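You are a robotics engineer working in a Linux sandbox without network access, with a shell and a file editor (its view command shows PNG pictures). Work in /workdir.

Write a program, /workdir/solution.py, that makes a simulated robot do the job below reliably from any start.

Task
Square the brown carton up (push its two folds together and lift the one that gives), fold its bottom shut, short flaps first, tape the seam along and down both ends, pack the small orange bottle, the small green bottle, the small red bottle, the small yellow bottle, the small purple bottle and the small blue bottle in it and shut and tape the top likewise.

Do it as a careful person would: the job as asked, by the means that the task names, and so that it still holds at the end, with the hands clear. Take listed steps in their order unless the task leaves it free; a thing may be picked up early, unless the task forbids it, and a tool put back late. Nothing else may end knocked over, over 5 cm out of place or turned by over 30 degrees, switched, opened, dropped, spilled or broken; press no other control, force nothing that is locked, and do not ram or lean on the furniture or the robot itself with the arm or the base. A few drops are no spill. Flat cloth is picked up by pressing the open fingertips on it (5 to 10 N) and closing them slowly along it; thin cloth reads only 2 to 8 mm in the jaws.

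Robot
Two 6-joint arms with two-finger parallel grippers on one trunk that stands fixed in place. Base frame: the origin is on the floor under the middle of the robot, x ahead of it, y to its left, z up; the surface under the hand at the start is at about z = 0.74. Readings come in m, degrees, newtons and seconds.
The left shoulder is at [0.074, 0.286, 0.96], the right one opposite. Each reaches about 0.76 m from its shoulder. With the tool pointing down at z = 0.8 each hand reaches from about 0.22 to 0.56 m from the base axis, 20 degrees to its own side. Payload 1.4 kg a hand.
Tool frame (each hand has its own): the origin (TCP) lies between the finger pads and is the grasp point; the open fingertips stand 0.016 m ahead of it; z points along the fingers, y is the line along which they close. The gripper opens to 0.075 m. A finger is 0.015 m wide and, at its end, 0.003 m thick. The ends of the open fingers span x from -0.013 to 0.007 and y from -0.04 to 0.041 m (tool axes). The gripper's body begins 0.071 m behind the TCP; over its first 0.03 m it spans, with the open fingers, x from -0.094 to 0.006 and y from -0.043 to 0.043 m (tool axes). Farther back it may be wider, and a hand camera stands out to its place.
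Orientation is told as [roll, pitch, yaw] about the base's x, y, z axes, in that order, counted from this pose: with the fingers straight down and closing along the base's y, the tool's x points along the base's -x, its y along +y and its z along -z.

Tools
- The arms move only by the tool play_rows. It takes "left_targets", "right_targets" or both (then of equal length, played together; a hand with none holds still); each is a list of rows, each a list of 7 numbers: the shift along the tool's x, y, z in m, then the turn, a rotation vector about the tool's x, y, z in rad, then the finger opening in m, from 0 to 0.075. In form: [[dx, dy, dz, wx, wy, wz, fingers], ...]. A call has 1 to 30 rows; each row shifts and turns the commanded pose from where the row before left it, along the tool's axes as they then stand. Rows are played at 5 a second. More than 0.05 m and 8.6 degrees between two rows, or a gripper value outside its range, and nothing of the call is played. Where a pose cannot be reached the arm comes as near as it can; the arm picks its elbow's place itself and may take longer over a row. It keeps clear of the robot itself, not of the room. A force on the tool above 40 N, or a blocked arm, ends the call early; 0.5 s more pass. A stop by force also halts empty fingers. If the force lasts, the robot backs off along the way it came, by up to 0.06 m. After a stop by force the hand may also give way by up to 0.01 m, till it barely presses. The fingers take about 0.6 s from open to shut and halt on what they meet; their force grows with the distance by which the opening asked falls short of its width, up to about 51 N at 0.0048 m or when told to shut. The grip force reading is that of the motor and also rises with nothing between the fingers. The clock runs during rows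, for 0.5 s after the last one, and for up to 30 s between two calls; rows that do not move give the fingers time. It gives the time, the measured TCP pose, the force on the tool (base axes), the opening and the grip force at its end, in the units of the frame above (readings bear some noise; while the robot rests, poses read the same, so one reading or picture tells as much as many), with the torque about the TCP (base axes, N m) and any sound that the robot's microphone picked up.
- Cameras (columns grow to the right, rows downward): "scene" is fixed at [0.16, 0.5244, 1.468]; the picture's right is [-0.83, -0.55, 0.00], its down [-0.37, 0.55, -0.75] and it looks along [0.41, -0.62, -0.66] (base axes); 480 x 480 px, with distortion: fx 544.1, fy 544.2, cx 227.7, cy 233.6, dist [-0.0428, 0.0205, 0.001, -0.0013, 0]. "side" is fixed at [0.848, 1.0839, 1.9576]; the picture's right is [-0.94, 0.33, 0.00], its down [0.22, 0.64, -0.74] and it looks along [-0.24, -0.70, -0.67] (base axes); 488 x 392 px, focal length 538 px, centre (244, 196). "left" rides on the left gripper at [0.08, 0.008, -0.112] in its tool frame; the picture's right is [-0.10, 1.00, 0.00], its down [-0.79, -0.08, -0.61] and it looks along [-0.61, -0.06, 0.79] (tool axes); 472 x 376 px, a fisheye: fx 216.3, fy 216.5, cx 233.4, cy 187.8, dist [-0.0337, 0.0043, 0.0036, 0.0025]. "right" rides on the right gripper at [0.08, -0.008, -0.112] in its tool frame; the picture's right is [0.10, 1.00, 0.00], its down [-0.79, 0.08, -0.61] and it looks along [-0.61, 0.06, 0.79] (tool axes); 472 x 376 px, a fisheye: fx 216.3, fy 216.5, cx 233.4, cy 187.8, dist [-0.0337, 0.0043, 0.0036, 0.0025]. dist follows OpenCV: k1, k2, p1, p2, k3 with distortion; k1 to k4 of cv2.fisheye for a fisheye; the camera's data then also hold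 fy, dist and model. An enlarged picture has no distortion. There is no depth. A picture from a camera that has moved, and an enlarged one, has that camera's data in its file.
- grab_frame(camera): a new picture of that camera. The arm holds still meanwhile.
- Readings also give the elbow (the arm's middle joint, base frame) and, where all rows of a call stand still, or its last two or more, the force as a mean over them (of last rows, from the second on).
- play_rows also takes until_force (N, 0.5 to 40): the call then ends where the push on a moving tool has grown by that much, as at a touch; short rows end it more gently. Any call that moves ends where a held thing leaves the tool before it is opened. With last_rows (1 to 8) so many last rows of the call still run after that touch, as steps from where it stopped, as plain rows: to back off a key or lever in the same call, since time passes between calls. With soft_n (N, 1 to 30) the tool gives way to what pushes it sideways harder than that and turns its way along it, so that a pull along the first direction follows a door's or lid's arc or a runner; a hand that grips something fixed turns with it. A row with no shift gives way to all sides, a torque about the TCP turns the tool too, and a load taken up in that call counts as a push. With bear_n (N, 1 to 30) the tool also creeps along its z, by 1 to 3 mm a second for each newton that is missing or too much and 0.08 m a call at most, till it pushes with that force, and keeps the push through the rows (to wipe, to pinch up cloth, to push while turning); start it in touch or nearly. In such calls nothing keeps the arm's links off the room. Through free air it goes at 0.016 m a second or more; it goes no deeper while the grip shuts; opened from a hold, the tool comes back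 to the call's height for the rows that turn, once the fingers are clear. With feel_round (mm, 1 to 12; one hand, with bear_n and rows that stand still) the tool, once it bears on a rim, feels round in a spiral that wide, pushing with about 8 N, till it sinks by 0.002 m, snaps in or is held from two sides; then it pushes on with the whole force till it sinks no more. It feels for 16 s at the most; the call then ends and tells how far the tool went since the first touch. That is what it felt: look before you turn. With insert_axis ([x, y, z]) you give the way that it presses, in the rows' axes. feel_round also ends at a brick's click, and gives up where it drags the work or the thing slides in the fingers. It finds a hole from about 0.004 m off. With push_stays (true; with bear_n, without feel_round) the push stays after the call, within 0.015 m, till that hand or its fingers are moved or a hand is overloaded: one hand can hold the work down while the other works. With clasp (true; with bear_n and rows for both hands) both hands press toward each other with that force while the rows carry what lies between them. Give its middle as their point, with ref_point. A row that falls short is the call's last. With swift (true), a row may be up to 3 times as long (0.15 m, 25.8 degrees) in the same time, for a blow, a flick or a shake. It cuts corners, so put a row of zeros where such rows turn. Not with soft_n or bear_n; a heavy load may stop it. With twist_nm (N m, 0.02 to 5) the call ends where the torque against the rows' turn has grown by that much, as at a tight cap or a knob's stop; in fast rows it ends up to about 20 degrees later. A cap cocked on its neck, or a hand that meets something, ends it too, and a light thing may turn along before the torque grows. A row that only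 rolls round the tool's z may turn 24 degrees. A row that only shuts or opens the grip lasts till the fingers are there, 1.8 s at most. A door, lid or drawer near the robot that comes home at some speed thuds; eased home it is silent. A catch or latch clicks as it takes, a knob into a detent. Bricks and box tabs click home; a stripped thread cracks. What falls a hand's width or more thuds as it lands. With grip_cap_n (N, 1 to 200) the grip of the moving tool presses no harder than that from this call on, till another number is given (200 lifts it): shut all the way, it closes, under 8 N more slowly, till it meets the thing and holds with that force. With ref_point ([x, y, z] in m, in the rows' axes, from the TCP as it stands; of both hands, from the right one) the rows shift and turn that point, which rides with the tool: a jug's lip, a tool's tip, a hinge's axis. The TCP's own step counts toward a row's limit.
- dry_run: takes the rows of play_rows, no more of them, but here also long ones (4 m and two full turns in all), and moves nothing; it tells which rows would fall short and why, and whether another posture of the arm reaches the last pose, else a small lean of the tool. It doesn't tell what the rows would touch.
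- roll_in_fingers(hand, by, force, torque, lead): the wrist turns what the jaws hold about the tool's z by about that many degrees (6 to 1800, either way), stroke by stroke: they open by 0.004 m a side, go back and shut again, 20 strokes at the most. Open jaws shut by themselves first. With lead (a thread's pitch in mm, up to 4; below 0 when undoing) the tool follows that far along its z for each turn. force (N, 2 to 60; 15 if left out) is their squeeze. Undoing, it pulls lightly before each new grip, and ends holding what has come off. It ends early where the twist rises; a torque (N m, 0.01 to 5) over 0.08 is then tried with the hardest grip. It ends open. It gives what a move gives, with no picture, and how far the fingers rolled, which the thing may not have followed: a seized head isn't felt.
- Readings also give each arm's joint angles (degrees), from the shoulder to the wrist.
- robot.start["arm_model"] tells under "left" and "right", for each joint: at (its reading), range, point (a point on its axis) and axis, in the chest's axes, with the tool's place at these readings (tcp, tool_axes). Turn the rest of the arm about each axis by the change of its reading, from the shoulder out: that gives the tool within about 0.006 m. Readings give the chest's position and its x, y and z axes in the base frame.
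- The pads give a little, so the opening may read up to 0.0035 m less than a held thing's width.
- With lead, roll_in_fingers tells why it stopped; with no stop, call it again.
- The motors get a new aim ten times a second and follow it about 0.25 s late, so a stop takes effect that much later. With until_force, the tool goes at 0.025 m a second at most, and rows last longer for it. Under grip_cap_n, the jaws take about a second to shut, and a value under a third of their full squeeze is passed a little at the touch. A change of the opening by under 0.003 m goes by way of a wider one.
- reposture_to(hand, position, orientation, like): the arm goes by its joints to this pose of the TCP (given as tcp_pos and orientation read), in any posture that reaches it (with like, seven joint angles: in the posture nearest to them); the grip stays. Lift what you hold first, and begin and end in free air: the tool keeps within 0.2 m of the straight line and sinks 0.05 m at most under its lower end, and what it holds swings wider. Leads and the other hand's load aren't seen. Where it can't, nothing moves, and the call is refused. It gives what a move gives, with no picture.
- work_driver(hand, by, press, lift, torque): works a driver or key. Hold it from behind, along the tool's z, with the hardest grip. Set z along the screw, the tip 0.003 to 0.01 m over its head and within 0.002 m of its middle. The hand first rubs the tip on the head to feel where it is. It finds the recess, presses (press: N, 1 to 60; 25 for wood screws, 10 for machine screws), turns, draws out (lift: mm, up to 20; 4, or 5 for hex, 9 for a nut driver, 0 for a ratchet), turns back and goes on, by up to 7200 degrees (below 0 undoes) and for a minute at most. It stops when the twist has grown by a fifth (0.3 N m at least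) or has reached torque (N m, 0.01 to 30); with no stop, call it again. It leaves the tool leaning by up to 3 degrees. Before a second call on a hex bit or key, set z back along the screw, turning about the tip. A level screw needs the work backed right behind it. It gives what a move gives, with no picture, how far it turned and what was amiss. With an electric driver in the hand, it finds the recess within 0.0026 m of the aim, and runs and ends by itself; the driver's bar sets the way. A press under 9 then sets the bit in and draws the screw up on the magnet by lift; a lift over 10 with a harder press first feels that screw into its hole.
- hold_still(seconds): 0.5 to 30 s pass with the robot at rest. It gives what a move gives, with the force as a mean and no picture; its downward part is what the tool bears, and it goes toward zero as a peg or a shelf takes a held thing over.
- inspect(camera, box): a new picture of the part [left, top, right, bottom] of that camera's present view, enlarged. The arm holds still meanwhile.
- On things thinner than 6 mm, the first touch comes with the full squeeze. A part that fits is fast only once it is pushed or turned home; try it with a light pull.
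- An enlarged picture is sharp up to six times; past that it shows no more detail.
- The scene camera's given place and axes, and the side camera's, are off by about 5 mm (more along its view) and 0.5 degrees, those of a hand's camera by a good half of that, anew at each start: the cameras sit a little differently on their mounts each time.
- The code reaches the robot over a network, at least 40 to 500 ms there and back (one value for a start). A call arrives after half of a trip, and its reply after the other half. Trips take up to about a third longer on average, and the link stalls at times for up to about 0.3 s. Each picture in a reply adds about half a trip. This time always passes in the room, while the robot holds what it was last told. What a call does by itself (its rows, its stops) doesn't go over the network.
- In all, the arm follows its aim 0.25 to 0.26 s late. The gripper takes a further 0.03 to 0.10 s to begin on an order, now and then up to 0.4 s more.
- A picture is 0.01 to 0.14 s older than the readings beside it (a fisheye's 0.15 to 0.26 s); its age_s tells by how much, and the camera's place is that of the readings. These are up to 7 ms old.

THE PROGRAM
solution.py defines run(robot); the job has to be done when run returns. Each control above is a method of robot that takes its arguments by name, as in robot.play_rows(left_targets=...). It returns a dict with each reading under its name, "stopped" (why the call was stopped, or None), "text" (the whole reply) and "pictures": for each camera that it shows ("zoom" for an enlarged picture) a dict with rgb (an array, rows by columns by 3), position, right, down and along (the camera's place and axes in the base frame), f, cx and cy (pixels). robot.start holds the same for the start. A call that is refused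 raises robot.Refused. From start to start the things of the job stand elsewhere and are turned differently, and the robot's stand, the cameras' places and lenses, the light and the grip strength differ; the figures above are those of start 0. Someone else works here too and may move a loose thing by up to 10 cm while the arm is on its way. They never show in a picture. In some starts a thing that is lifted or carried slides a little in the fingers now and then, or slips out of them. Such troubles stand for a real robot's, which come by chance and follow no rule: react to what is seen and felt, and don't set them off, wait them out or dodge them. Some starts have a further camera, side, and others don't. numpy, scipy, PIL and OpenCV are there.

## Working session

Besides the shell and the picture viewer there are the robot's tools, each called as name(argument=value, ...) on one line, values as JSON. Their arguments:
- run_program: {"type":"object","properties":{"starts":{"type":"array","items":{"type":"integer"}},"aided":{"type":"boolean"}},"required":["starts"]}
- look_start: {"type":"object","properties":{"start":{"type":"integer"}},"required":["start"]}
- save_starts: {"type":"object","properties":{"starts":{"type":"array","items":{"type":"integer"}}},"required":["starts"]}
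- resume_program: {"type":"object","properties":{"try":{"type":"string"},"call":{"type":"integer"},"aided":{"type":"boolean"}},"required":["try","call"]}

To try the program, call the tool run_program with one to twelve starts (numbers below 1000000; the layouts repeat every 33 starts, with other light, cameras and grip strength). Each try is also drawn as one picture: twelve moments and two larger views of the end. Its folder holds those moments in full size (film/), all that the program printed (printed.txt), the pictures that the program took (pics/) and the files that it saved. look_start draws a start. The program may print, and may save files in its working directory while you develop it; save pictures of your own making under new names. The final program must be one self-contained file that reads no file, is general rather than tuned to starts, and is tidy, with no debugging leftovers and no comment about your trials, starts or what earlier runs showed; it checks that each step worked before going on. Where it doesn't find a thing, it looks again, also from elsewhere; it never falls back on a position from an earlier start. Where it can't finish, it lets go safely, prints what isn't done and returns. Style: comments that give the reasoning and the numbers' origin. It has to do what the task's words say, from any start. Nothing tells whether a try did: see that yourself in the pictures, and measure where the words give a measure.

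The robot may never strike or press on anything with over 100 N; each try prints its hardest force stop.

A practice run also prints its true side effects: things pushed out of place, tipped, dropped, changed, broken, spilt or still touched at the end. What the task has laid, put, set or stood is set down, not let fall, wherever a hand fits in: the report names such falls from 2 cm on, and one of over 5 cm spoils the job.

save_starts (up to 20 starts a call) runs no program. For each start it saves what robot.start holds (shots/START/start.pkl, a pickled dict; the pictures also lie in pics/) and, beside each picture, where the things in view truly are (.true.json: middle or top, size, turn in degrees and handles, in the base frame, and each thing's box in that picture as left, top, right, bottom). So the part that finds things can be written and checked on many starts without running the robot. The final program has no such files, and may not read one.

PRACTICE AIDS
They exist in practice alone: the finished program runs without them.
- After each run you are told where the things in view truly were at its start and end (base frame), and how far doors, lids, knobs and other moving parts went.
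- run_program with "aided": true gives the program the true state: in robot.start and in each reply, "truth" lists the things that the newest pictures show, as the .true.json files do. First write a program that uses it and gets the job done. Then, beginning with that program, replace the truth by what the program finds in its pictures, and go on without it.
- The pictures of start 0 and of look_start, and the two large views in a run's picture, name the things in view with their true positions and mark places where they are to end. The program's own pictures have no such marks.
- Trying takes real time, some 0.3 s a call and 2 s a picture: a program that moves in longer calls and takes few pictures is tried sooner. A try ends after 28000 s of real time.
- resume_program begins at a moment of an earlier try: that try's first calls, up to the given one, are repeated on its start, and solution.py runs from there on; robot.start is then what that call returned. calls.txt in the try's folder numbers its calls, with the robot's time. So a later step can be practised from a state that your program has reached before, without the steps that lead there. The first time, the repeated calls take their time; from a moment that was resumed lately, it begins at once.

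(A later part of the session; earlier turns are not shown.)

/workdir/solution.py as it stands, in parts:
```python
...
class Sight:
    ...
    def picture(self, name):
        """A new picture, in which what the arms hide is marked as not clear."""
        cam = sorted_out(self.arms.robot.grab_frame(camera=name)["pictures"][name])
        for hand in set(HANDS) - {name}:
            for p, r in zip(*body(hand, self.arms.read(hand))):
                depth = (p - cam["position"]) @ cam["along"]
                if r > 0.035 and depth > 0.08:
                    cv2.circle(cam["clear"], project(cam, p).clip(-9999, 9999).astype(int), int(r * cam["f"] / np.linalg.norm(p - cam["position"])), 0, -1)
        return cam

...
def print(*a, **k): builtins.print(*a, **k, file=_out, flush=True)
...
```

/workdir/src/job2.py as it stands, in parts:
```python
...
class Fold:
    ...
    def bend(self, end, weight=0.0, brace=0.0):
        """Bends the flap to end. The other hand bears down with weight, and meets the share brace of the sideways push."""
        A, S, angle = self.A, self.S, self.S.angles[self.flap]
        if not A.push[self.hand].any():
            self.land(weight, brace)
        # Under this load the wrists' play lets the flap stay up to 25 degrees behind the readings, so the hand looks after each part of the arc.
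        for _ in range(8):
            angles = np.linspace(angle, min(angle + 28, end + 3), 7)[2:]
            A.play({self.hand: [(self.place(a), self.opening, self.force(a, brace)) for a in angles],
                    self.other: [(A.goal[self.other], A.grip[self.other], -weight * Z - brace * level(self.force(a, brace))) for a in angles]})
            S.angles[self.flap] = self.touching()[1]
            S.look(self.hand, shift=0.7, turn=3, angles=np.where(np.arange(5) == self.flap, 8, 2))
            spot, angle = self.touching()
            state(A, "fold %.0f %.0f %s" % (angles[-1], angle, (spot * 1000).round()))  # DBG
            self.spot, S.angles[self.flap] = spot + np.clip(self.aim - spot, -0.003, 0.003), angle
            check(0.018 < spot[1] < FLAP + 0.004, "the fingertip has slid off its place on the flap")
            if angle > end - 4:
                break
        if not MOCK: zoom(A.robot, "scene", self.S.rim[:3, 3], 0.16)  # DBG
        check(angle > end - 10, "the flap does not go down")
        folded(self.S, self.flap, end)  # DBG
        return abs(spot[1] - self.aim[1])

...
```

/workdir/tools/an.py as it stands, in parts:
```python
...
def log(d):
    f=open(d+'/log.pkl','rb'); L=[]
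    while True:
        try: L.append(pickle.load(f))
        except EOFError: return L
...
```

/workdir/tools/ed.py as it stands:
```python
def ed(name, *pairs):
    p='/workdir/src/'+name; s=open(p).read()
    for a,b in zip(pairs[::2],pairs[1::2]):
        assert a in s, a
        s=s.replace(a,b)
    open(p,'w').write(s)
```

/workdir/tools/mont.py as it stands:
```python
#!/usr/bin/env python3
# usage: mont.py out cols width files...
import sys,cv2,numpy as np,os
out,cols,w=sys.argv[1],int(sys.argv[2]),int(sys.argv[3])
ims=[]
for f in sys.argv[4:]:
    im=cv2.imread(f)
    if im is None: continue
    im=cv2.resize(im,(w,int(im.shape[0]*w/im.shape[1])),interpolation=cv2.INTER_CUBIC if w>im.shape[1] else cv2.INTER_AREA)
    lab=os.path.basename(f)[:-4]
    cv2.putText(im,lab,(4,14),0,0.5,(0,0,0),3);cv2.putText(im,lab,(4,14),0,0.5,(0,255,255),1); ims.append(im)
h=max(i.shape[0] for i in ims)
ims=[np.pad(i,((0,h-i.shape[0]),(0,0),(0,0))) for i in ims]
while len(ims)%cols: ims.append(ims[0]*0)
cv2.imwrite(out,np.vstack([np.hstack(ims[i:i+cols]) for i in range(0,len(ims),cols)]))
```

```bash
cd /workdir; tools/o 50 2 | sed -E 's/ lB9. rB9.//; s/ \| G .*//' | grep -v "^ look.* [lr] q" | cut -c1-170; python3 tools/mont.py v/a.png 5 320 $(ls runs/050_start2/pics/*.png | tail -27 | grep -v "scene\|left")
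```

```text
== 7fold_long @200 t=443
ready 3 #207 | l e(2 3 -5; 1 0 0) F(.0 1.1 4.7) w74.7 | r e(-1 -1 -1; 0 1 0) F(1.0 .4 -.4) | C [.373 .08 .858] y-153 t90 bB-6 W89
 parted 209 5
fold 20 28 [15. 37.] #210 | l e(3 -6 -3; -1 0 -1) F(-1.0 1.6 5.0) w74.7 | r e(-7 3 -5; -1 1 1) F(1.2 -2.8 .5) | C [.373 .079 .858] y-155 t90 bB32 W89
fold 51 54 [13. 34.] #212 | l e(3 -4 -3; -1 0 -1) F(-.5 2.8 5.1) w74.7 | r e(1 -4 -5; -1 1 -1) F(.3 -5.7 5.7) | C [.373 .08 .858] y-155 t90 bB51 W89
fold 82 80 [15. 37.] #218 | l e(-3 1 1; 0 1 0) F(-.4 -.3 -1.1) w74.7 | r e(-0 0 -1; 0 0 0) F(-.9 -.2 4.8) | C [.371 .082 .858] y-154 t90 bB79 W88 lB88 rB89
fold 93 92 [16. 38.] #220 | l e(-3 1 1; 0 1 0) F(.5 -.4 -.4) w74.7 | r e(-1 -2 1; 0 0 -1) F(.8 -.5 7.9) | C [.371 .082 .858] y-154 t90 bB90 W88
right down #222 | l e(-2 1 2; 0 0 0) F(.3 -.8 -.9) w74.7 | r e(-1 -2 0; 0 1 0) F(-.3 -.7 14.8) | C [.37 .083 .858] y-154 t90 bB90 W88
ready 4 #225 | l e(-0 2 -1; 0 0 0) F(-.1 1.8 -.3) | r e(-2 -2 -1; 0 1 0) F(.1 -.9 14.0) | C [.37 .083 .858] y-154 t90 bB90 W88
fold 26 27 [41. 41.] #228 | l e(-0 1 -1; 0 0 0) F(-3.3 5.2 3.2) | r e(-3 0 0; 1 1 0) F(2.0 -4.2 14.3) | C [.37 .084 .858] y-154 t90 bB90 W88 fB27
fold 55 57 [40. 37.] #230 | l e(1 5 -4; 1 0 1) F(.0 3.0 3.9) | r e(-2 0 -1; 1 1 0) F(.0 -3.0 14.4) | C [.37 .084 .858] y-154 t90 bB90 W88 fB54
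fold 85 86 [39. 35.] #232 | l e(1 7 -1; 1 0 1) F(1.1 1.7 5.8) | r e(-2 -1 -1; 0 1 0) F(.0 -1.8 14.4) | C [.37 .084 .858] y-154 t90 bB90 W88 fB82
ready 3 #243 | l e(0 5 -2; 2 0 1) F(1.4 1.2 6.0) | r e(-2 -2 -5; 0 0 0) F(.1 -.7 .3) w73.6 | C [.37 .082 .858] y-154 t90 bB48 W88 fB84 lB89 rB89
fold 76 79 [-55. 29.] #246 | l e(0 6 -4; 2 0 1) F(2.6 .9 5.0) | r e(-2 -9 -7; -2 0 0) F(-1.5 -.5 6.4) w73.6 | C [.369 .082 .858] y-154 t90 bB81 W88 fB88 lB89 rB89
fold 93 83 [-55. 29.] #248 | l e(-0 7 -6; 2 0 1) F(.4 1.6 7.5) | r e(-1 -5 3; -1 -1 1) F(.6 -2.8 14.5) w73.3 | C [.369 .084 .858] y-154 t90 bB86 W88 fB90
 parted 249 2
fold 93 83 [-56. 29.] #250 | l e(-1 8 -6; 2 0 1) F(.8 1.0 6.8) | r e(-1 -5 4; -1 -1 1) F(.1 -2.7 15.1) w73.3 | C [.369 .084 .858] y-154 t90 bB86 W88 fB90
 parted 251 3
fold 93 84 [-56. 29.] #252 | l e(-1 8 -6; 3 0 1) F(1.8 2.1 5.3) | r e(-2 -6 4; -1 -1 1) F(.1 -2.5 14.3) w73.3 | C [.369 .084 .858] y-154 t90 bB86 W88 fB90
fold 93 83 [-56. 29.] #254 | l e(-1 8 -6; 3 1 1) F(.7 1.1 7.3) | r e(-2 -5 4; -1 -1 1) F(.9 -2.2 15.0) w73.6 | C [.368 .085 .858] y-154 t90 bB86 W88 fB90
 parted 255 3
fold 93 83 [-56. 29.] #256 | l e(-1 8 -6; 3 1 1) F(1.7 1.5 7.2) | r e(-1 -6 5; -1 -1 1) F(-.7 -2.9 14.7) w73.6 | C [.368 .085 .858] y-154 t90 bB86 W88 fB90
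fold 93 83 [-56. 29.] #258 | l e(-1 8 -6; 3 1 1) F(.8 2.3 6.6) | r e(-2 -6 5; -1 -1 1) F(.2 -2.7 15.8) w73.6 | C [.368 .085 .858] y-154 t90 bB86 W88 fB90
fold 93 83 [-56. 29.] #260 | l e(-1 8 -6; 3 1 1) F(.8 1.6 7.0) | r e(-1 -6 5; -1 -1 1) F(-.2 -2.6 13.2) w73.6 | C [.368 .085 .858] y-154 t90 bB86 W88 fB90
 parted 262 19
 parted 263 9
held #263 | l e(-3 0 1; 0 0 0) F(.4 -.1 -.5) | r e(1 -8 3; 0 0 1) F(-1.3 -2.3 17.6) w73.6 | C [.368 .085 .858] y-154 t90 bB87 bT-3 W88 fB90
== 8tape @264 t=558
 gun [.001 . . ] -1
lifted #272 | l e(-0 0 2; 0 0 0) F(-.1 -.6 -5.2) w21.8 | C [.368 .085 .858] y-154 t90 bB88 W88 fB90
 look#274 sr q0.88 K(.388 .028 .920; -155) 89 94 96 86 88 err(-3 -4 -1; -1) [ .1 -.4 -.5 1.8 .9 1.5]
 twist 281 18
wall [-.086 .002 -.059] #281 | l e(7 6 1; 1 -1 1) F(-5.0 -1.6 -3.7) w21.8 | C [.369 .086 .858] y-154 t90 bB88 W88 fB90
 > heard: rip
up [-.086 .001 -.031] #283 | l e(8 5 4; 0 -2 1) F(-4.0 -1.9 -6.9) w21.8 | C [.369 .086 .858] y-154 t90 bB88 W88 fB90
 > heard: rip
up [-.086 -. -.009] #284 | l e(9 4 1; 0 -2 1) F(-4.4 -2.4 -5.7) w21.8 | C [.369 .086 .858] y-155 t90 bB88 W88 fB90
 > heard: rip
edge [-.069 .001 .026] #285 | l e(24 12 8; 0 -4 3) F(-.3 -.1 -5.8) w21.8 | C [.369 .087 .858] y-155 t90 bB88 W88 fB90
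 > heard: rip
top [-.058 .002 .009] #287 | l e(6 5 -7; 1 -1 1) F(-1.1 .6 4.0) w21.8 | C [.368 .087 .858] y-155 t90 bB90 W88 fB90
 > heard: rip
top [-.042 .003 .009] #288 | l e(8 7 -7; 1 0 1) F(-1.0 -.5 4.0) w21.8 | C [.368 .087 .858] y-155 t90 bB90 W88 fB90
 > heard: rip
top [-.002 -. .008] #293 | l e(8 3 -8; 1 -1 2) F(-2.1 .1 .8) w21.8 | C [.37 .084 .858] y-155 t90 bB90 W88 fB90
 > heard: rip rip
top [ .035 -.002 .007] #294 | l e(5 0 -9; 1 -2 2) F(-2.1 -.1 1.6) w21.8 | C [.37 .084 .858] y-155 t90 bB90 W88 fB90
 > heard: rip rip
top [ .069 -.005 .006] #295 | l e(5 -3 -10; 1 -4 2) F(-2.6 -1.1 2.6) w21.8 | C [.37 .084 .858] y-155 t90 bB90 W88 fB90
 > heard: rip rip
over [ .11 . -.011] #300 | l e(7 4 -19; 2 -5 2) F(-3.6 -.2 -4.5) w21.8 | C [.37 .084 .858] y-155 t90 bB90 W88 fB90
 > heard: rip
far [ .093 -. -.021] #302 | l e(-2 -1 -3; 1 -1 0) F(2.3 .9 -3.6) w21.8 | C [.37 .084 .858] y-155 t90 bB90 W88 fB90
 > heard: rip
down [ .092 . -.055] #303 | l e(-3 -1 -10; 1 0 0) F(2.9 1.9 -2.8) w21.8 | C [.37 .084 .858] y-155 t90 bB90 W88 fB90
 > heard: rip
down [ .092 -. -.07 ] #304 | l e(-3 -2 0; 0 1 0) F(4.7 2.0 -2.1) w21.8 | C [.37 .084 .858] y-155 t90 bB90 W88 fB90
down [ .092 -. -.09 ] #305 | l e(-3 -2 0; 0 1 0) F(4.7 1.8 -3.4) w21.8 | C [.37 .084 .858] y-155 t90 bB90 W88 fB90
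off [ .112 -. -.092] #306 | l e(-3 -2 -2; 0 2 1) F(2.5 .1 -4.8) w21.8 | C [.37 .084 .858] y-155 t90 bB90 W88 fB90
off [ .136 -. -.097] #307 | l e(1 0 -2; 0 1 1) F(2.1 -.4 -4.1) w21.8 | C [.37 .084 .858] y-155 t90 bB90 W88 fB90
off [ .159 . -.096] #308 | l e(3 2 -1; 0 0 1) F(1.7 .3 -4.0) w21.8 | C [.37 .084 .858] y-155 t90 bB90 W88 fB90
off [ .192 -.004 -.076] #309 | l e(17 3 19; 0 -3 2) F(1.6 -.7 -1.2) w21.8 | C [.37 .084 .858] y-155 t90 bB90 W88 fB90
 > heard: snap
off [ .192 -.004 -.076] #309 | l e(17 3 19; 0 -3 2) F(1.6 -.7 -1.2) w21.8 | C [.37 .084 .858] y-155 t90 bB90 W88 fB90
 > heard: snap
put #319 | l e(-0 0 0; 1 0 0) F(.2 -.2 .9) w59.9 | C [.361 .081 .858] y-153 t90 fB90 lB90 W88
== 9turn_over @329 t=736
 look#334 slr q0.91 K(.380 .026 .795; 26) 91 0 0 -2 1 90 90 90 90 err(-5 -4 0; -1) [ .3 .5 -.7 1.6 -.4 -.7] [ .1 .2 -.3 1.4 2.7 1.4]
clasped #336 | l e(1 1 3; 0 0 0) F(-4.6 6.2 1.0) w74.7 | r e(-1 0 1; 0 0 0) F(3.9 -6.6 .7) | C [.36 .082 .859] y-153 t90 bB90 W88 fB90 rB90
rolled #338 | l e(-0 -1 2; -1 0 0) F(-.7 4.4 -.2) w74.7 | r e(-2 -1 -9; -1 1 0) F(3.7 -4.1 -1.0) | C [.367 .077 .892] y-157 t95 bB90 W88 fB90
rolled #340 | l e(0 1 -3; 0 1 0) F(-1.8 3.8 .3) w74.7 | r e(-1 1 4; 0 0 0) F(1.3 -4.0 -.5) | C [.378 .077 .879] y-149 t87 bB90 W88 fB90
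rolled #342 | l e(1 2 -1; 1 0 0) F(-.4 4.3 .8) w74.7 | r e(-3 1 1; -1 1 0) F(1.4 -4.3 1.0) | C [.391 .076 .834] y-86 t88 bB90 W88 fB90
rolled #344 | l e(2 1 3; 0 0 0) F(-3.1 5.8 3.8) w74.7 | r e(-0 1 5; 0 0 0) F(1.6 -5.6 1.6) | C [.393 .075 .823] y-65 t88 bB90 W88 fB90
 look#352 slr q0.91 K(.469 .050 .825; 97) 91 0 1 -2 1 90 90 90 90 err(-5 0 3; -18) [ .2 .1 -.6 2.1 -.5 -.9] [ .1 .8 -.2 .7 1.3 1.9]
clasped #355 | l e(-2 0 1; 0 0 -1) F(-5.7 5.9 1.9) w75.1 | r e(-0 2 -1; 0 0 0) F(4.9 -5.9 1.1) | C [.39 .077 .824] y-63 t88 bB90 W88 fB90 lB90
rolled #357 | l e(-1 0 -1; 0 0 -1) F(-.5 4.1 -.5) w74.7 | r e(-2 0 -11; -1 1 0) F(3.4 -3.6 -1.0) | C [.388 .075 .85] y28 t92 bB90 W88 fB90 lB90
rolled #359 | l e(-1 1 -2; 1 0 -1) F(-.7 2.9 -1.7) w74.7 | r e(-2 1 -2; -1 1 1) F(3.5 -3.4 -.6) | C [.39 .074 .843] y22 t86 bB90 W88 fB90 lB90
rolled #361 | l e(1 1 2; 1 0 0) F(-.3 4.0 1.1) w74.7 | r e(-3 1 4; -1 1 1) F(1.1 -3.0 -.8) | C [.398 .075 .817] y22 t85 bB90 W88 fB90 lB90
rolled #363 | l e(3 0 4; 0 -1 0) F(-2.8 4.7 2.9) w74.7 | r e(1 1 3; 0 0 0) F(1.8 -4.1 1.2) | C [.398 .074 .804] y23 t87 bB90 W88 fB90
 look#368 sr q0.94 K(.418 .020 .868; -157) 91 2 0 0 -2 90 90 90 90 err(-3 -3 2; 0) [ .3 .7 .1 -.1 1.6 1.8]
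== 10next @369 t=822
```

View /workdir/v/a.png

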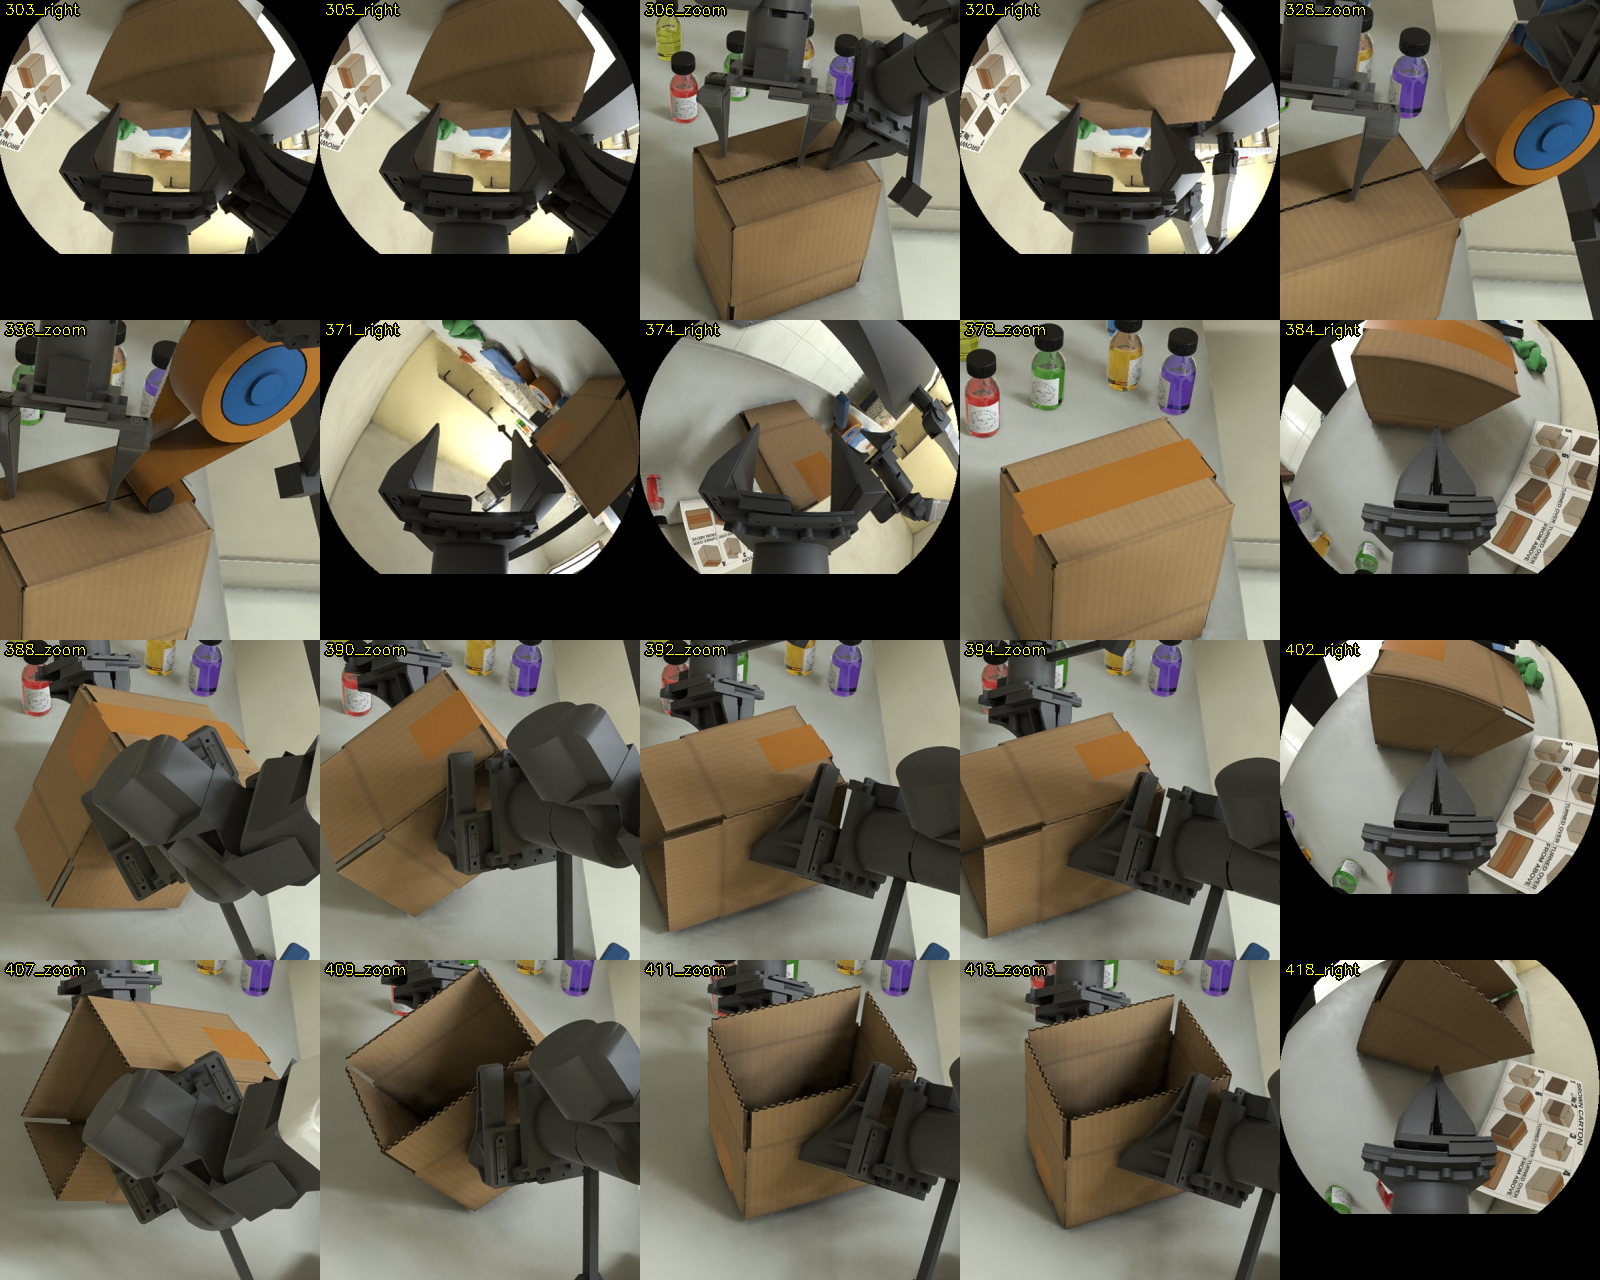

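```bash
cd /workdir/tools; python3 - <<'E'
from ed import ed
ed('job2.py','''            if angle > end - 4:
                break''','''            if angle > end - 4 or end - 10 < angle < angles[0]:
                break''')
from an import log
L=log('/workdir/runs/050_start2'); print(L[-1]['wall']-L[0]['wall'], sum(l['name'] in('grab_frame','inspect') for l in L))
import collections; c=collections.Counter()
for a,b in zip(L,L[1:]): c[b['name']]+=b['wall']-a['wall']
print(c)
E
./dev; grep -n "^STOP" ../solution.py; cp -r ../src /tmp/src_050
```

```text
557.8199951648712 47
Counter({'play_rows': 475.93344616889954, 'grab_frame': 53.349000453948975, 'inspect': 23.386220693588257, 'hold_still': 5.151327848434448})
1627:STOP = 99
```

run_program(starts=[0,3,10,26], aided=true)

```text
start 0: the program ran to its end; ended at 461 s after 270 calls; force stops 0; side effects: order carton back bottom is still touched; order carton front bottom is still touched; tape gun is still touched; picture: runs/051_start0/film.png
truly, at the start (base frame, m): brown carton middle [0.419, 0.122, 0.742], turned -71.0 degrees; small orange bottle middle [0.522, -0.324, 0.793], turned -30.0 degrees; brown carton inside top [0.365, 0.103, 0.798], turned -71.0 degrees; small green bottle middle [0.388, -0.162, 0.793], turned 78.0 degrees; small red bottle middle [0.478, -0.145, 0.793], turned 131.0 degrees; small yellow bottle middle [0.643, -0.293, 0.793], turned 147.0 degrees; small purple bottle middle [0.565, -0.209, 0.793], turned 109.0 degrees; small blue bottle middle [0.374, -0.272, 0.793], turned -164.0 degrees; brown carton left bottom flap middle [0.328, 0.117, 0.748], turned to 0.0 degrees (shut 90.0, open 0.0); brown carton front bottom flap middle [0.333, 0.092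, 0.742], turned to 0.0 degrees (shut 90.0, open 0.0); brown carton back bottom flap middle [0.369, -0.012, 0.749], turned to 0.0 degrees (shut 90.0, open 0.0); brown carton left wall middle [0.41, 0.146, 0.748], turned to 2.0 degrees (shut 90.0, open 0.0); brown carton back wall middle [0.455, 0.018, 0.749], turned to 178.0 degrees (shut 90.0, open 0.0); brown carton left top flap middle [0.492, 0.174, 0.748], turned to 0.0 degrees (shut 90.0, open 0.0); brown carton front top flap middle [0.504, 0.152, 0.742], turned to 0.0 degrees (shut 90.0, open 0.0); brown carton back top flap middle [0.54, 0.048, 0.749], turned to 0.0 degrees (shut 90.0, open 0.0)
truly, at the end (base frame, m): brown carton middle [0.377, 0.068, 0.858], turned -154.0 degrees; small orange bottle middle [0.522, -0.324, 0.793], turned -30.0 degrees; brown carton inside top [0.402, 0.017, 0.915], turned -154.0 degrees; small green bottle middle [0.448, -0.247, 0.793], turned 64.0 degrees; small red bottle middle [0.432, -0.333, 0.793], turned 105.0 degrees; small yellow bottle middle [0.571, -0.281, 0.793], turned 148.0 degrees; small purple bottle middle [0.565, -0.209, 0.793], turned 109.0 degrees; small blue bottle middle [0.374, -0.272, 0.793], turned -164.0 degrees; brown carton back bottom flap middle [0.413, -0.009, 0.921], turned to 90.4 degrees (shut 90.0, open 0.0); brown carton left bottom flap middle [0.449, 0.041, 0.917], turned to 90.0 degrees (shut 90.0, open 0.0); brown carton front bottom flap middle [0.389, 0.043, 0.921], turned to 90.4 degrees (shut 90.0, open 0.0); blue tape gun middle [0.198, -0.075, 1.095], turned -13.0 degrees; brown carton right bottom flap middle [0.353, -0.007, 0.917], turned to 90.0 degrees (shut 90.0, open 0.0); brown carton back wall middle [0.426, -0.034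, 0.858], turned to 91.0 degrees (shut 90.0, open 0.0); brown carton left wall middle [0.475, 0.053, 0.858], turned to 89.0 degrees (shut 90.0, open 0.0); brown carton right wall middle [0.328, -0.019, 0.858], turned to 89.0 degrees (shut 90.0, open 0.0)
truly, parts that move: brown carton left bottom flap turns from 90 (shut) to 0 (open) degrees: 0 at the start, 0 to 105.8 on the way, 90 at the end; brown carton front bottom flap turns from 90 (shut) to 0 (open) degrees: 0 at the start, 0 to 90.4 on the way, 90.4 at the end; brown carton back bottom flap turns from 90 (shut) to 0 (open) degrees: 0 at the start, -111.4 to 90.4 on the way, 90.4 at the end; brown carton left wall turns from 90 (shut) to 0 (open) degrees: 2 at the start, 2 to 135 on the way, 89 at the end; brown carton back wall turns from 90 (shut) to 0 (open) degrees: 178 at the start, 45 to 178 on the way, 91 at the end; brown carton left top flap turns from 90 (shut) to 0 (open) degrees: 0 at the start, 0 to 0 on the way, 0 at the end; brown carton front top flap turns from 90 (shut) to 0 (open) degrees: 0 at the start, -0.2 to 1.9 on the way, 1.9 at the end; brown carton back top flap turns from 90 (shut) to 0 (open) degrees: 0 at the start, -1.6 to 1.3 on the way, 1.3 at the end

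start 3: the program ran to its end; ended at 254 s after 142 calls; force stops 0; side effects: order carton back bottom is still touched; order carton right bottom is still touched; order carton front bottom is still touched; picture: runs/051_start3/film.png
truly, at the start (base frame, m): brown carton middle [0.443, 0.08, 0.742], turned -65.0 degrees; small orange bottle middle [0.549, -0.158, 0.793], turned -54.0 degrees; brown carton inside top [0.392, 0.056, 0.798], turned -65.0 degrees; small green bottle middle [0.452, -0.307, 0.793], turned 34.0 degrees; small red bottle middle [0.367, -0.152, 0.793], turned -164.0 degrees; small yellow bottle middle [0.565, -0.275, 0.793], turned -114.0 degrees; small purple bottle middle [0.635, 0.003, 0.793], turned 58.0 degrees; small blue bottle middle [0.345, -0.218, 0.793], turned 79.0 degrees; brown carton back bottom flap middle [0.407, -0.058, 0.749], turned to 0.0 degrees (shut 90.0, open 0.0); folded blue t-shirt middle [0.445, 0.615, 0.771], turned -179.0 degrees; folded white t-shirt middle [0.451, 0.61, 0.75], turned 179.0 degrees; blue tape gun middle [0.522, 0.313, 0.769], turned 7.0 degrees; brown carton back wall middle [0.49, -0.019, 0.749], turned to 178.0 degrees (shut 90.0, open 0.0); brown carton front bottom flap middle [0.361, 0.042, 0.742], turned to 0.0 degrees (shut 90.0, open 0.0); brown carton left bottom flap middle [0.354, 0.066, 0.748], turned to 0.0 degrees (shut 90.0, open 0.0); brown carton left wall middle [0.433, 0.103, 0.748], turned to 2.0 degrees (shut 90.0, open 0.0)
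truly, at the end (base frame, m): brown carton middle [0.489, 0.05, 0.871], turned -170.0 degrees; small orange bottle middle [0.482, -0.243, 0.793], turned -63.0 degrees; brown carton inside top [0.494, 0.005, 0.937], turned -170.0 degrees; small green bottle middle [0.452, -0.307, 0.793], turned 34.0 degrees; small red bottle middle [0.349, -0.313, 0.793], turned 168.0 degrees; small yellow bottle middle [0.565, -0.275, 0.793], turned -114.0 degrees; small purple bottle middle [0.55, -0.203, 0.793], turned 41.0 degrees; small blue bottle middle [0.332, -0.244, 0.793], turned 75.0 degrees; brown carton right bottom flap middle [0.35, 0.037, 0.952], turned to 2.8 degrees (shut 90.0, open 0.0); brown carton back bottom flap middle [0.38, 0.014, 0.953], turned to -45.8 degrees (shut 90.0, open 0.0); brown carton front bottom flap middle [0.482, 0.067, 0.961], turned to -1.6 degrees (shut 90.0, open 0.0); brown carton right wall middle [0.356, 0.024, 0.866], turned to 4.4 degrees (shut 90.0, open 0.0); brown carton back wall middle [0.383, 0.02, 0.869], turned to 175.6 degrees (shut 90.0, open 0.0); brown carton left bottom flap middle [0.509, 0.061, 0.959], turned to -0.1 degrees (shut 90.0, open 0.0); brown carton left wall middle [0.515, 0.047, 0.874], turned to 4.4 degrees (shut 90.0, open 0.0); brown carton right top flap middle [0.363, 0.008, 0.781], turned to 1.2 degrees (shut 90.0, open 0.0)
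truly, parts that move: brown carton back bottom flap turns from 90 (shut) to 0 (open) degrees: 0 at the start, -49.4 to 0 on the way, -45.8 at the end; brown carton back wall turns from 90 (shut) to 0 (open) degrees: 178 at the start, 175.6 to 178 on the way, 175.6 at the end; brown carton front bottom flap turns from 90 (shut) to 0 (open) degrees: 0 at the start, -1.6 to 0.7 on the way, -1.6 at the end; brown carton left bottom flap turns from 90 (shut) to 0 (open) degrees: 0 at the start, -0.1 to 0 on the way, -0.1 at the end; brown carton left wall turns from 90 (shut) to 0 (open) degrees: 2 at the start, 2 to 4.4 on the way, 4.4 at the end; brown carton back top flap turns from 90 (shut) to 0 (open) degrees: 0 at the start, -0.9 to 0 on the way, -0.9 at the end; brown carton left top flap turns from 90 (shut) to 0 (open) degrees: 0 at the start, -0.7 to 0 on the way, -0.7 at the end; brown carton front top flap turns from 90 (shut) to 0 (open) degrees: 0 at the start, 0 to 1.3 on the way, 1.3 at the end

start 10: the program ran to its end; ended at 43 s after 24 calls; force stops 0; side effects: none; picture: runs/051_start10/film.png
truly, at the start (base frame, m): brown carton middle [0.536, 0.027, 0.742], turned -130.0 degrees; small orange bottle middle [0.378, -0.214, 0.793], turned 158.0 degrees; brown carton inside top [0.492, 0.063, 0.798], turned -130.0 degrees; small green bottle middle [0.381, -0.367, 0.793], turned 158.0 degrees; small red bottle middle [0.292, -0.386, 0.793], turned 53.0 degrees; small yellow bottle middle [0.564, -0.264, 0.793], turned 179.0 degrees; small purple bottle middle [0.453, -0.334, 0.793], turned -114.0 degrees; small blue bottle middle [0.578, -0.334, 0.793], turned -149.0 degrees; brown carton back bottom flap middle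 [0.396, 0.0, 0.749], turned to 0.0 degrees (shut 90.0, open 0.0); brown carton right wall middle [0.45, -0.078, 0.744], turned to 2.0 degrees (shut 90.0, open 0.0); brown carton back wall middle [0.466, -0.058, 0.749], turned to 178.0 degrees (shut 90.0, open 0.0); brown carton front bottom flap middle [0.466, 0.084, 0.742], turned to 0.0 degrees (shut 90.0, open 0.0); brown carton left bottom flap middle [0.485, 0.101, 0.748], turned to 0.0 degrees (shut 90.0, open 0.0); brown carton left wall middle [0.552, 0.046, 0.748], turned to 2.0 degrees (shut 90.0, open 0.0); brown carton back top flap middle [0.536, -0.116, 0.749], turned to 0.0 degrees (shut 90.0, open 0.0); blue tape gun middle [0.479, 0.251, 0.769], turned 4.0 degrees
truly, at the end (base frame, m): brown carton middle [0.536, 0.027, 0.742], turned -130.0 degrees; small orange bottle middle [0.378, -0.214, 0.793], turned 158.0 degrees; brown carton inside top [0.492, 0.063, 0.798], turned -130.0 degrees; small green bottle middle [0.381, -0.367, 0.793], turned 158.0 degrees; small red bottle middle [0.292, -0.386, 0.793], turned 53.0 degrees; small yellow bottle middle [0.564, -0.264, 0.793], turned 179.0 degrees; small purple bottle middle [0.453, -0.334, 0.793], turned -114.0 degrees; small blue bottle middle [0.578, -0.334, 0.793], turned -149.0 degrees; brown carton right bottom flap middle [0.383, -0.022, 0.744], turned to -0.0 degrees (shut 90.0, open 0.0); brown carton back bottom flap middle [0.396, 0.0, 0.749], turned to 0.0 degrees (shut 90.0, open 0.0); brown carton right wall middle [0.45, -0.078, 0.744], turned to 2.0 degrees (shut 90.0, open 0.0); brown carton back wall middle [0.466, -0.058, 0.749], turned to 178.0 degrees (shut 90.0, open 0.0); blue tape gun middle [0.479, 0.251, 0.769],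 turned 4.0 degrees; brown carton back top flap middle [0.536, -0.116, 0.749], turned to 0.0 degrees (shut 90.0, open 0.0); brown carton front bottom flap middle [0.466, 0.084, 0.742], turned to 0.0 degrees (shut 90.0, open 0.0); brown carton left bottom flap middle [0.485, 0.101, 0.748], turned to 0.0 degrees (shut 90.0, open 0.0)
truly, parts that move: brown carton back bottom flap turns from 90 (shut) to 0 (open) degrees: 0 at the start, 0 to 0 on the way, 0 at the end; brown carton right wall turns from 90 (shut) to 0 (open) degrees: 2 at the start, 2 to 2 on the way, 2 at the end; brown carton back wall turns from 90 (shut) to 0 (open) degrees: 178 at the start, 178 to 178 on the way, 178 at the end; brown carton front bottom flap turns from 90 (shut) to 0 (open) degrees: 0 at the start, 0 to 0 on the way, 0 at the end; brown carton left bottom flap turns from 90 (shut) to 0 (open) degrees: 0 at the start, 0 to 0 on the way, 0 at the end; brown carton left wall turns from 90 (shut) to 0 (open) degrees: 2 at the start, 2 to 2 on the way, 2 at the end; brown carton back top flap turns from 90 (shut) to 0 (open) degrees: 0 at the start, 0 to 0 on the way, 0 at the end; brown carton right bottom flap turns from 90 (shut) to 0 (open) degrees: -0 at the start, -0 to -0 on the way, -0 at the end

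start 26: the program ran to its end; ended at 171 s after 89 calls; force stops 0; side effects: order carton back is still touched; order carton back bottom is still touched; picture: runs/051_start26/film.png
truly, at the start (base frame, m): brown carton middle [0.453, 0.131, 0.742], turned -90.0 degrees; small orange bottle middle [0.37, -0.137, 0.793], turned -54.0 degrees; brown carton inside top [0.397, 0.131, 0.798], turned -90.0 degrees; small green bottle middle [0.567, -0.192, 0.793], turned -57.0 degrees; small red bottle middle [0.482, -0.103, 0.793], turned -4.0 degrees; small yellow bottle middle [0.449, -0.196, 0.793], turned 25.0 degrees; small purple bottle middle [0.359, -0.297, 0.793], turned -174.0 degrees; small blue bottle middle [0.421, -0.268, 0.793], turned 178.0 degrees; brown carton back bottom flap middle [0.363, 0.021, 0.749], turned to 0.0 degrees (shut 90.0, open 0.0); brown carton front bottom flap middle [0.363, 0.131, 0.742], turned to 0.0 degrees (shut 90.0, open 0.0); brown carton left bottom flap middle [0.366, 0.156, 0.748], turned to 0.0 degrees (shut 90.0, open 0.0); brown carton back wall middle [0.454, 0.021, 0.749], turned to 178.0 degrees (shut 90.0, open 0.0); brown carton left wall middle [0.453, 0.156, 0.748], turned to 2.0 degrees (shut 90.0, open 0.0); brown carton back top flap middle [0.545, 0.022, 0.749], turned to 0.0 degrees (shut 90.0, open 0.0); brown carton left top flap middle [0.54, 0.157, 0.748], turned to 0.0 degrees (shut 90.0, open 0.0); brown carton front top flap middle [0.544, 0.131, 0.742], turned to 0.0 degrees (shut 90.0, open 0.0)
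truly, at the end (base frame, m): brown carton middle [0.491, 0.137, 0.745], turned -96.0 degrees; small orange bottle middle [0.491, -0.253, 0.793], turned -77.0 degrees; brown carton inside top [0.435, 0.14, 0.801], turned -96.0 degrees; small green bottle middle [0.567, -0.192, 0.793], turned -57.0 degrees; small red bottle middle [0.475, -0.326, 0.793], turned -33.0 degrees; small yellow bottle middle [0.547, -0.265, 0.793], turned 14.0 degrees; small purple bottle middle [0.359, -0.297, 0.793], turned -174.0 degrees; small blue bottle middle [0.421, -0.268, 0.793], turned 178.0 degrees; brown carton right wall middle [0.478, 0.002, 0.742], turned to 2.0 degrees (shut 90.0, open 0.0); brown carton back wall middle [0.48, 0.027, 0.748], turned to 178.0 degrees (shut 90.0, open 0.0); brown carton back bottom flap middle [0.421, 0.032, 0.776], turned to -96.2 degrees (shut 90.0, open 0.0); brown carton right bottom flap middle [0.391, 0.011, 0.742], turned to 0.1 degrees (shut 90.0, open 0.0); brown carton back top flap middle [0.571, 0.018, 0.749], turned to -1.4 degrees (shut 90.0, open 0.0); brown carton front bottom flap middle [0.401, 0.146, 0.745], turned to 0.1 degrees (shut 90.0, open 0.0); brown carton left bottom flap middle [0.407, 0.17, 0.751], turned to 0.0 degrees (shut 90.0, open 0.0); brown carton front top flap middle [0.582, 0.127, 0.745], turned to 1.4 degrees (shut 90.0, open 0.0)
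truly, parts that move: brown carton back bottom flap turns from 90 (shut) to 0 (open) degrees: 0 at the start, -96.2 to 0 on the way, -96.2 at the end; brown carton front bottom flap turns from 90 (shut) to 0 (open) degrees: 0 at the start, 0 to 0.1 on the way, 0.1 at the end; brown carton left bottom flap turns from 90 (shut) to 0 (open) degrees: 0 at the start, 0 to 0 on the way, 0 at the end; brown carton back wall turns from 90 (shut) to 0 (open) degrees: 178 at the start, 178 to 178 on the way, 178 at the end; brown carton left wall turns from 90 (shut) to 0 (open) degrees: 2 at the start, 2 to 2 on the way, 2 at the end; brown carton back top flap turns from 90 (shut) to 0 (open) degrees: 0 at the start, -1.5 to 0 on the way, -1.4 at the end; brown carton left top flap turns from 90 (shut) to 0 (open) degrees: 0 at the start, 0 to 0 on the way, 0 at the end; brown carton front top flap turns from 90 (shut) to 0 (open) degrees: 0 at the start, 0 to 1.9 on the way, 1.4 at the end
```

```bash
cd /workdir; for s in 0 3 10 26; do echo "--- $s"; tools/o 51 $s | grep "^==" | tr '\n' ' '; echo; tools/o 51 $s | tail -14 | cut -c1-230; done
```

```text
--- 0
== 0survey @1 t=1 == 1make_room @17 t=29 == 2lay_ready @64 t=99 == 3raise_flap @77 t=118 == 4square_up @100 t=169 == 5ready_gun @143 t=272 == 6fold_short @156 t=295 == 7fold_long @205 t=355 == 8tape @256 t=431 
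ready 3 #247 | l e(2 2 3; 1 -1 0) F(-.8 1.0 11.3) | r e(-0 -1 -1; 0 0 0) F(2.5 1.5 .3) w74.2 | C [.377 .067 .858] y-154 t90 bB45 W89 fB90 lB90 rB90
 look#250 r q0.9 K(.416 .017 .920; -153) 90 94 98 79 86 err(13 2 -1; 1) [ .1 -.5 .9 -5.2 -1.3 -.1]
fold 76 84 [-54. 32.] #250 | l e(2 1 3; 1 -1 0) F(-.6 .0 10.4) | r e(-6 -6 -9; -2 1 0) F(.0 .0 5.3) w74.2 | C [.378 .066 .858] y-154 t90 bB82 W89 fB90 lB90 rB90
 look#252 r q0.86 K(.415 .017 .920; -154) 89 94 98 87 86 err(13 2 -1; 0) [ .1 -.5 .8 -5. -1.1 -.2]
fold 93 92 [-55. 33.] #252 | l e(2 2 3; 1 -1 0) F(-1.4 .9 11.5) | r e(-2 -4 0; -1 0 1) F(-.6 -1.7 11.5) w74.2 | C [.378 .066 .858] y-154 t90 bB90 W89 fB90 lB90 rB90
 parted 255 13
held #255 | l e(-9 -3 7; 0 0 -1) F(-.4 1.0 -.7) | r e(-3 -4 0; -1 0 1) F(-.8 -1.5 13.8) w74.2 | C [.377 .067 .858] y-154 t90 bB90 W89 fB90 lB90 rB90
== 8tape @256 t=431
 gun [.008 .005 . ] -1
lifted #263 | l e(0 1 1; 0 0 0) F(-1.1 .7 -5.4) w22.0 | C [.377 .068 .858] y-154 t90 bB90 W89 fB90 lB90 rB90 | G [.327 .331 .798] y66 t1
 look#265 sr q0.83 K(.411 .018 .920; -154) 90 94 98 91 88 err(10 1 -1; 0) [ .2 -.6 .7 -4.7 -1.5 .4]
!! 267 a pose was out of reach ['left hrm can: row 18 (row 18: the arm would meet the other arm; short by .023 m and 2.0 degrees)']
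TROUBLE a pose was out of reach
end #267 | l e(-0 0 0; 0 0 0) F(-.6 .9 -3.3) w22.0 | r e(-2 -4 0; -1 0 1) F(-1.0 -1.3 14.6) w74.2 | C [.377 .068 .858] y-154 t90 bB90 W89 fB90 lB90 rB90 | G [.197 -.074 1.091] y-8 t95
--- 3
== 0survey @1 t=1 == 1make_room @17 t=27 == 2lay_ready @77 t=127 == 3raise_flap @90 t=148 == 4square_up @110 t=197 
== 4square_up @110 t=197
 look#115 sr q0.97 K(.419 .081 .745; -97) 2 0 0 -38 0 err(4 7 0; 0) [ .4 -.9 1.5 -2.1 1.3 .6]
pinched #121 | r e(1 -1 1; 0 0 0) F(-1.6 .1 1.3) w2.7 | C [.483 .121 .742] y-97 t0 bB-38 W2
stood #127 | r e(-2 0 -2; 0 0 0) F(-1.4 .0 -2.1) w2.7 | C [.453 .076 .862] y-165 t92 bB-35 W2
 parted 128 18
 look#130 sl q0.89 K(.407 .064 .928; -165) 2 0 0 -42 0 err(5 6 1; 0) [-1.4 1.2 -.7 .5 -.7 1.3]
 parted 131 28
 parted 132 34
 parted 133 30
 parted 134 40
 parted 135 23
 parted 136 3
TROUBLE the left hand has missed the flap
end #139 | l e(-6 -3 -3; 1 1 -1) F(-6.8 -1.4 2.3) | r e(22 -5 2; -1 -3 -4) F(5.8 .8 -3.2) w2.7 | C [.489 .05 .871] y-170 t80 bB-46 W4 rB3
--- 10
== 0survey @1 t=1 
== 0survey @1 t=1
 look#7 s q0.97 K(.448 .028 .745; -130) 2 0 0 0 0 err(-5 4 0; 0)
 look#12 slr q0.96 K(.461 .021 .745; -129) 2 0 0 0 0 err(8 -3 0; 1) [-.7 -3.3 .4 -.4 -1.6 -1.4] [-.8 . . -1. -.3 .1]
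 gun [ .008 -.001 . ] 1
 spot#14 scene g(11 -2; .97) p(12 -2; .96) y(11 -2; .95) o(10 -2; .95)
 spot#15 right g(10 -6; .96) o(10 -3; .96) p(11 -4; .96) y(11 -4; .91)
 spot#17 right g(7 -7; .96) o(7 -6; .95) p(7 -6; .96)
 spot#19 right g(2 -7; .95) o(2 -8; .93) p(-0 -7; .93) b(-3 -7; .88)
 spot#21 right o(11 -3; .98) p(13 -5; .97) y(15 -4; .93)
TROUBLE the red bottle is not to be seen standing
end #21 | l e(2 0 -1; 0 0 0) F(-.7 -.2 1.1) w74.9 | r e(-1 -4 -1; -1 0 -1) F(-1.8 -1.6 -.5) w74.9 | C [.536 .027 .742] y-130 t0 W2
--- 26
== 0survey @1 t=1 == 1make_room @16 t=32 == 2lay_ready @58 t=112 == 3raise_flap @71 t=134 
 parted 63 4
dragged #65 | l e(1 8 0; 2 0 0) F(-4.0 1.4 5.4) | r e(-1 -4 3; -1 1 -1) F(-5.3 -1.0 8.2) | C [.487 .132 .742] y-90 t0 W2
 look#70 slr q0.96 K(.420 .077 .745; -89) 2 0 0 0 0 err(-5 1 0; 1) [-.1 .5 -.3 2.4 .2 -1.3] [-.6 .2 .7 1.4 -1. -2.6]
== 3raise_flap @71 t=134
 look#75 lr q0.94 K(.418 .078 .745; -89) 2 0 0 0 0 err(-7 2 0; 1) [-.3 .6 -.2 2.7 .4 -1.6] [-.4 -. .7 1.9 -1.2 -2.5]
planted #80 | l e(-5 6 0; 2 1 0) F(-3.2 2.0 7.0) | r e(-7 -6 -1; -1 1 0) F(-2.0 -3.2 8.1) | C [.487 .132 .745] y-90 t2 W2
 parted 81 1
in #82 | l e(3 2 2; 1 -1 0) F(-3.7 .1 2.3) | r e(-0 -4 -4; -1 0 0) F(-.1 -.1 12.0) | C [.477 .134 .745] y-92 t2 W2
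arc #83 | l e(-0 1 -6; 0 0 0) F(-4.3 -.2 -3.1) | C [.477 .134 .745] y-92 t2 bB-10 W2
arc #84 | l e(-4 3 -12; 1 1 0) F(-4.2 -.6 -6.2) | C [.481 .135 .746] y-93 t3 bB-16 W2
arc #85 | l e(-23 11 -21; 3 5 -1) F(-6.3 1.2 -1.3) | C [.491 .137 .747] y-96 t3 bB-34 W2
!! 86 a pose was out of reach ['left hrm can: row 13 (row 13: the arm would meet the other arm; short by .005 m and 1.0 degrees)']
TROUBLE a pose was out of reach
end #86 | l e(-0 0 0; 0 0 0) F(-5.1 2.1 .8) | r e(4 -1 -4; 0 0 0) F(.8 .8 10.7) | C [.491 .137 .745] y-96 t2 bB-96 W2
```

```bash
cd /workdir; ls runs/051_start10/pics/*.png; python3 tools/mont.py v/a.png 3 500 $(ls runs/051_start10/pics/*_right.png | tail -6 | head -5) $(ls runs/051_start10/pics/*_scene.png | tail -1)
```

```text
runs/051_start10/pics/000_left.png
runs/051_start10/pics/000_right.png
runs/051_start10/pics/000_scene.png
runs/051_start10/pics/000_side.png
runs/051_start10/pics/007_scene.png
runs/051_start10/pics/008_scene.png
runs/051_start10/pics/009_scene.png
runs/051_start10/pics/013_scene.png
runs/051_start10/pics/014_left.png
runs/051_start10/pics/015_right.png
runs/051_start10/pics/016_scene.png
runs/051_start10/pics/017_scene.png
runs/051_start10/pics/018_right.png
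runs/051_start10/pics/020_right.png
runs/051_start10/pics/023_right.png
runs/051_start10/pics/026_right.png
runs/051_start10/pics/027_zoom.png
runs/051_start10/pics/028_left.png
runs/051_start10/pics/029_right.png
```

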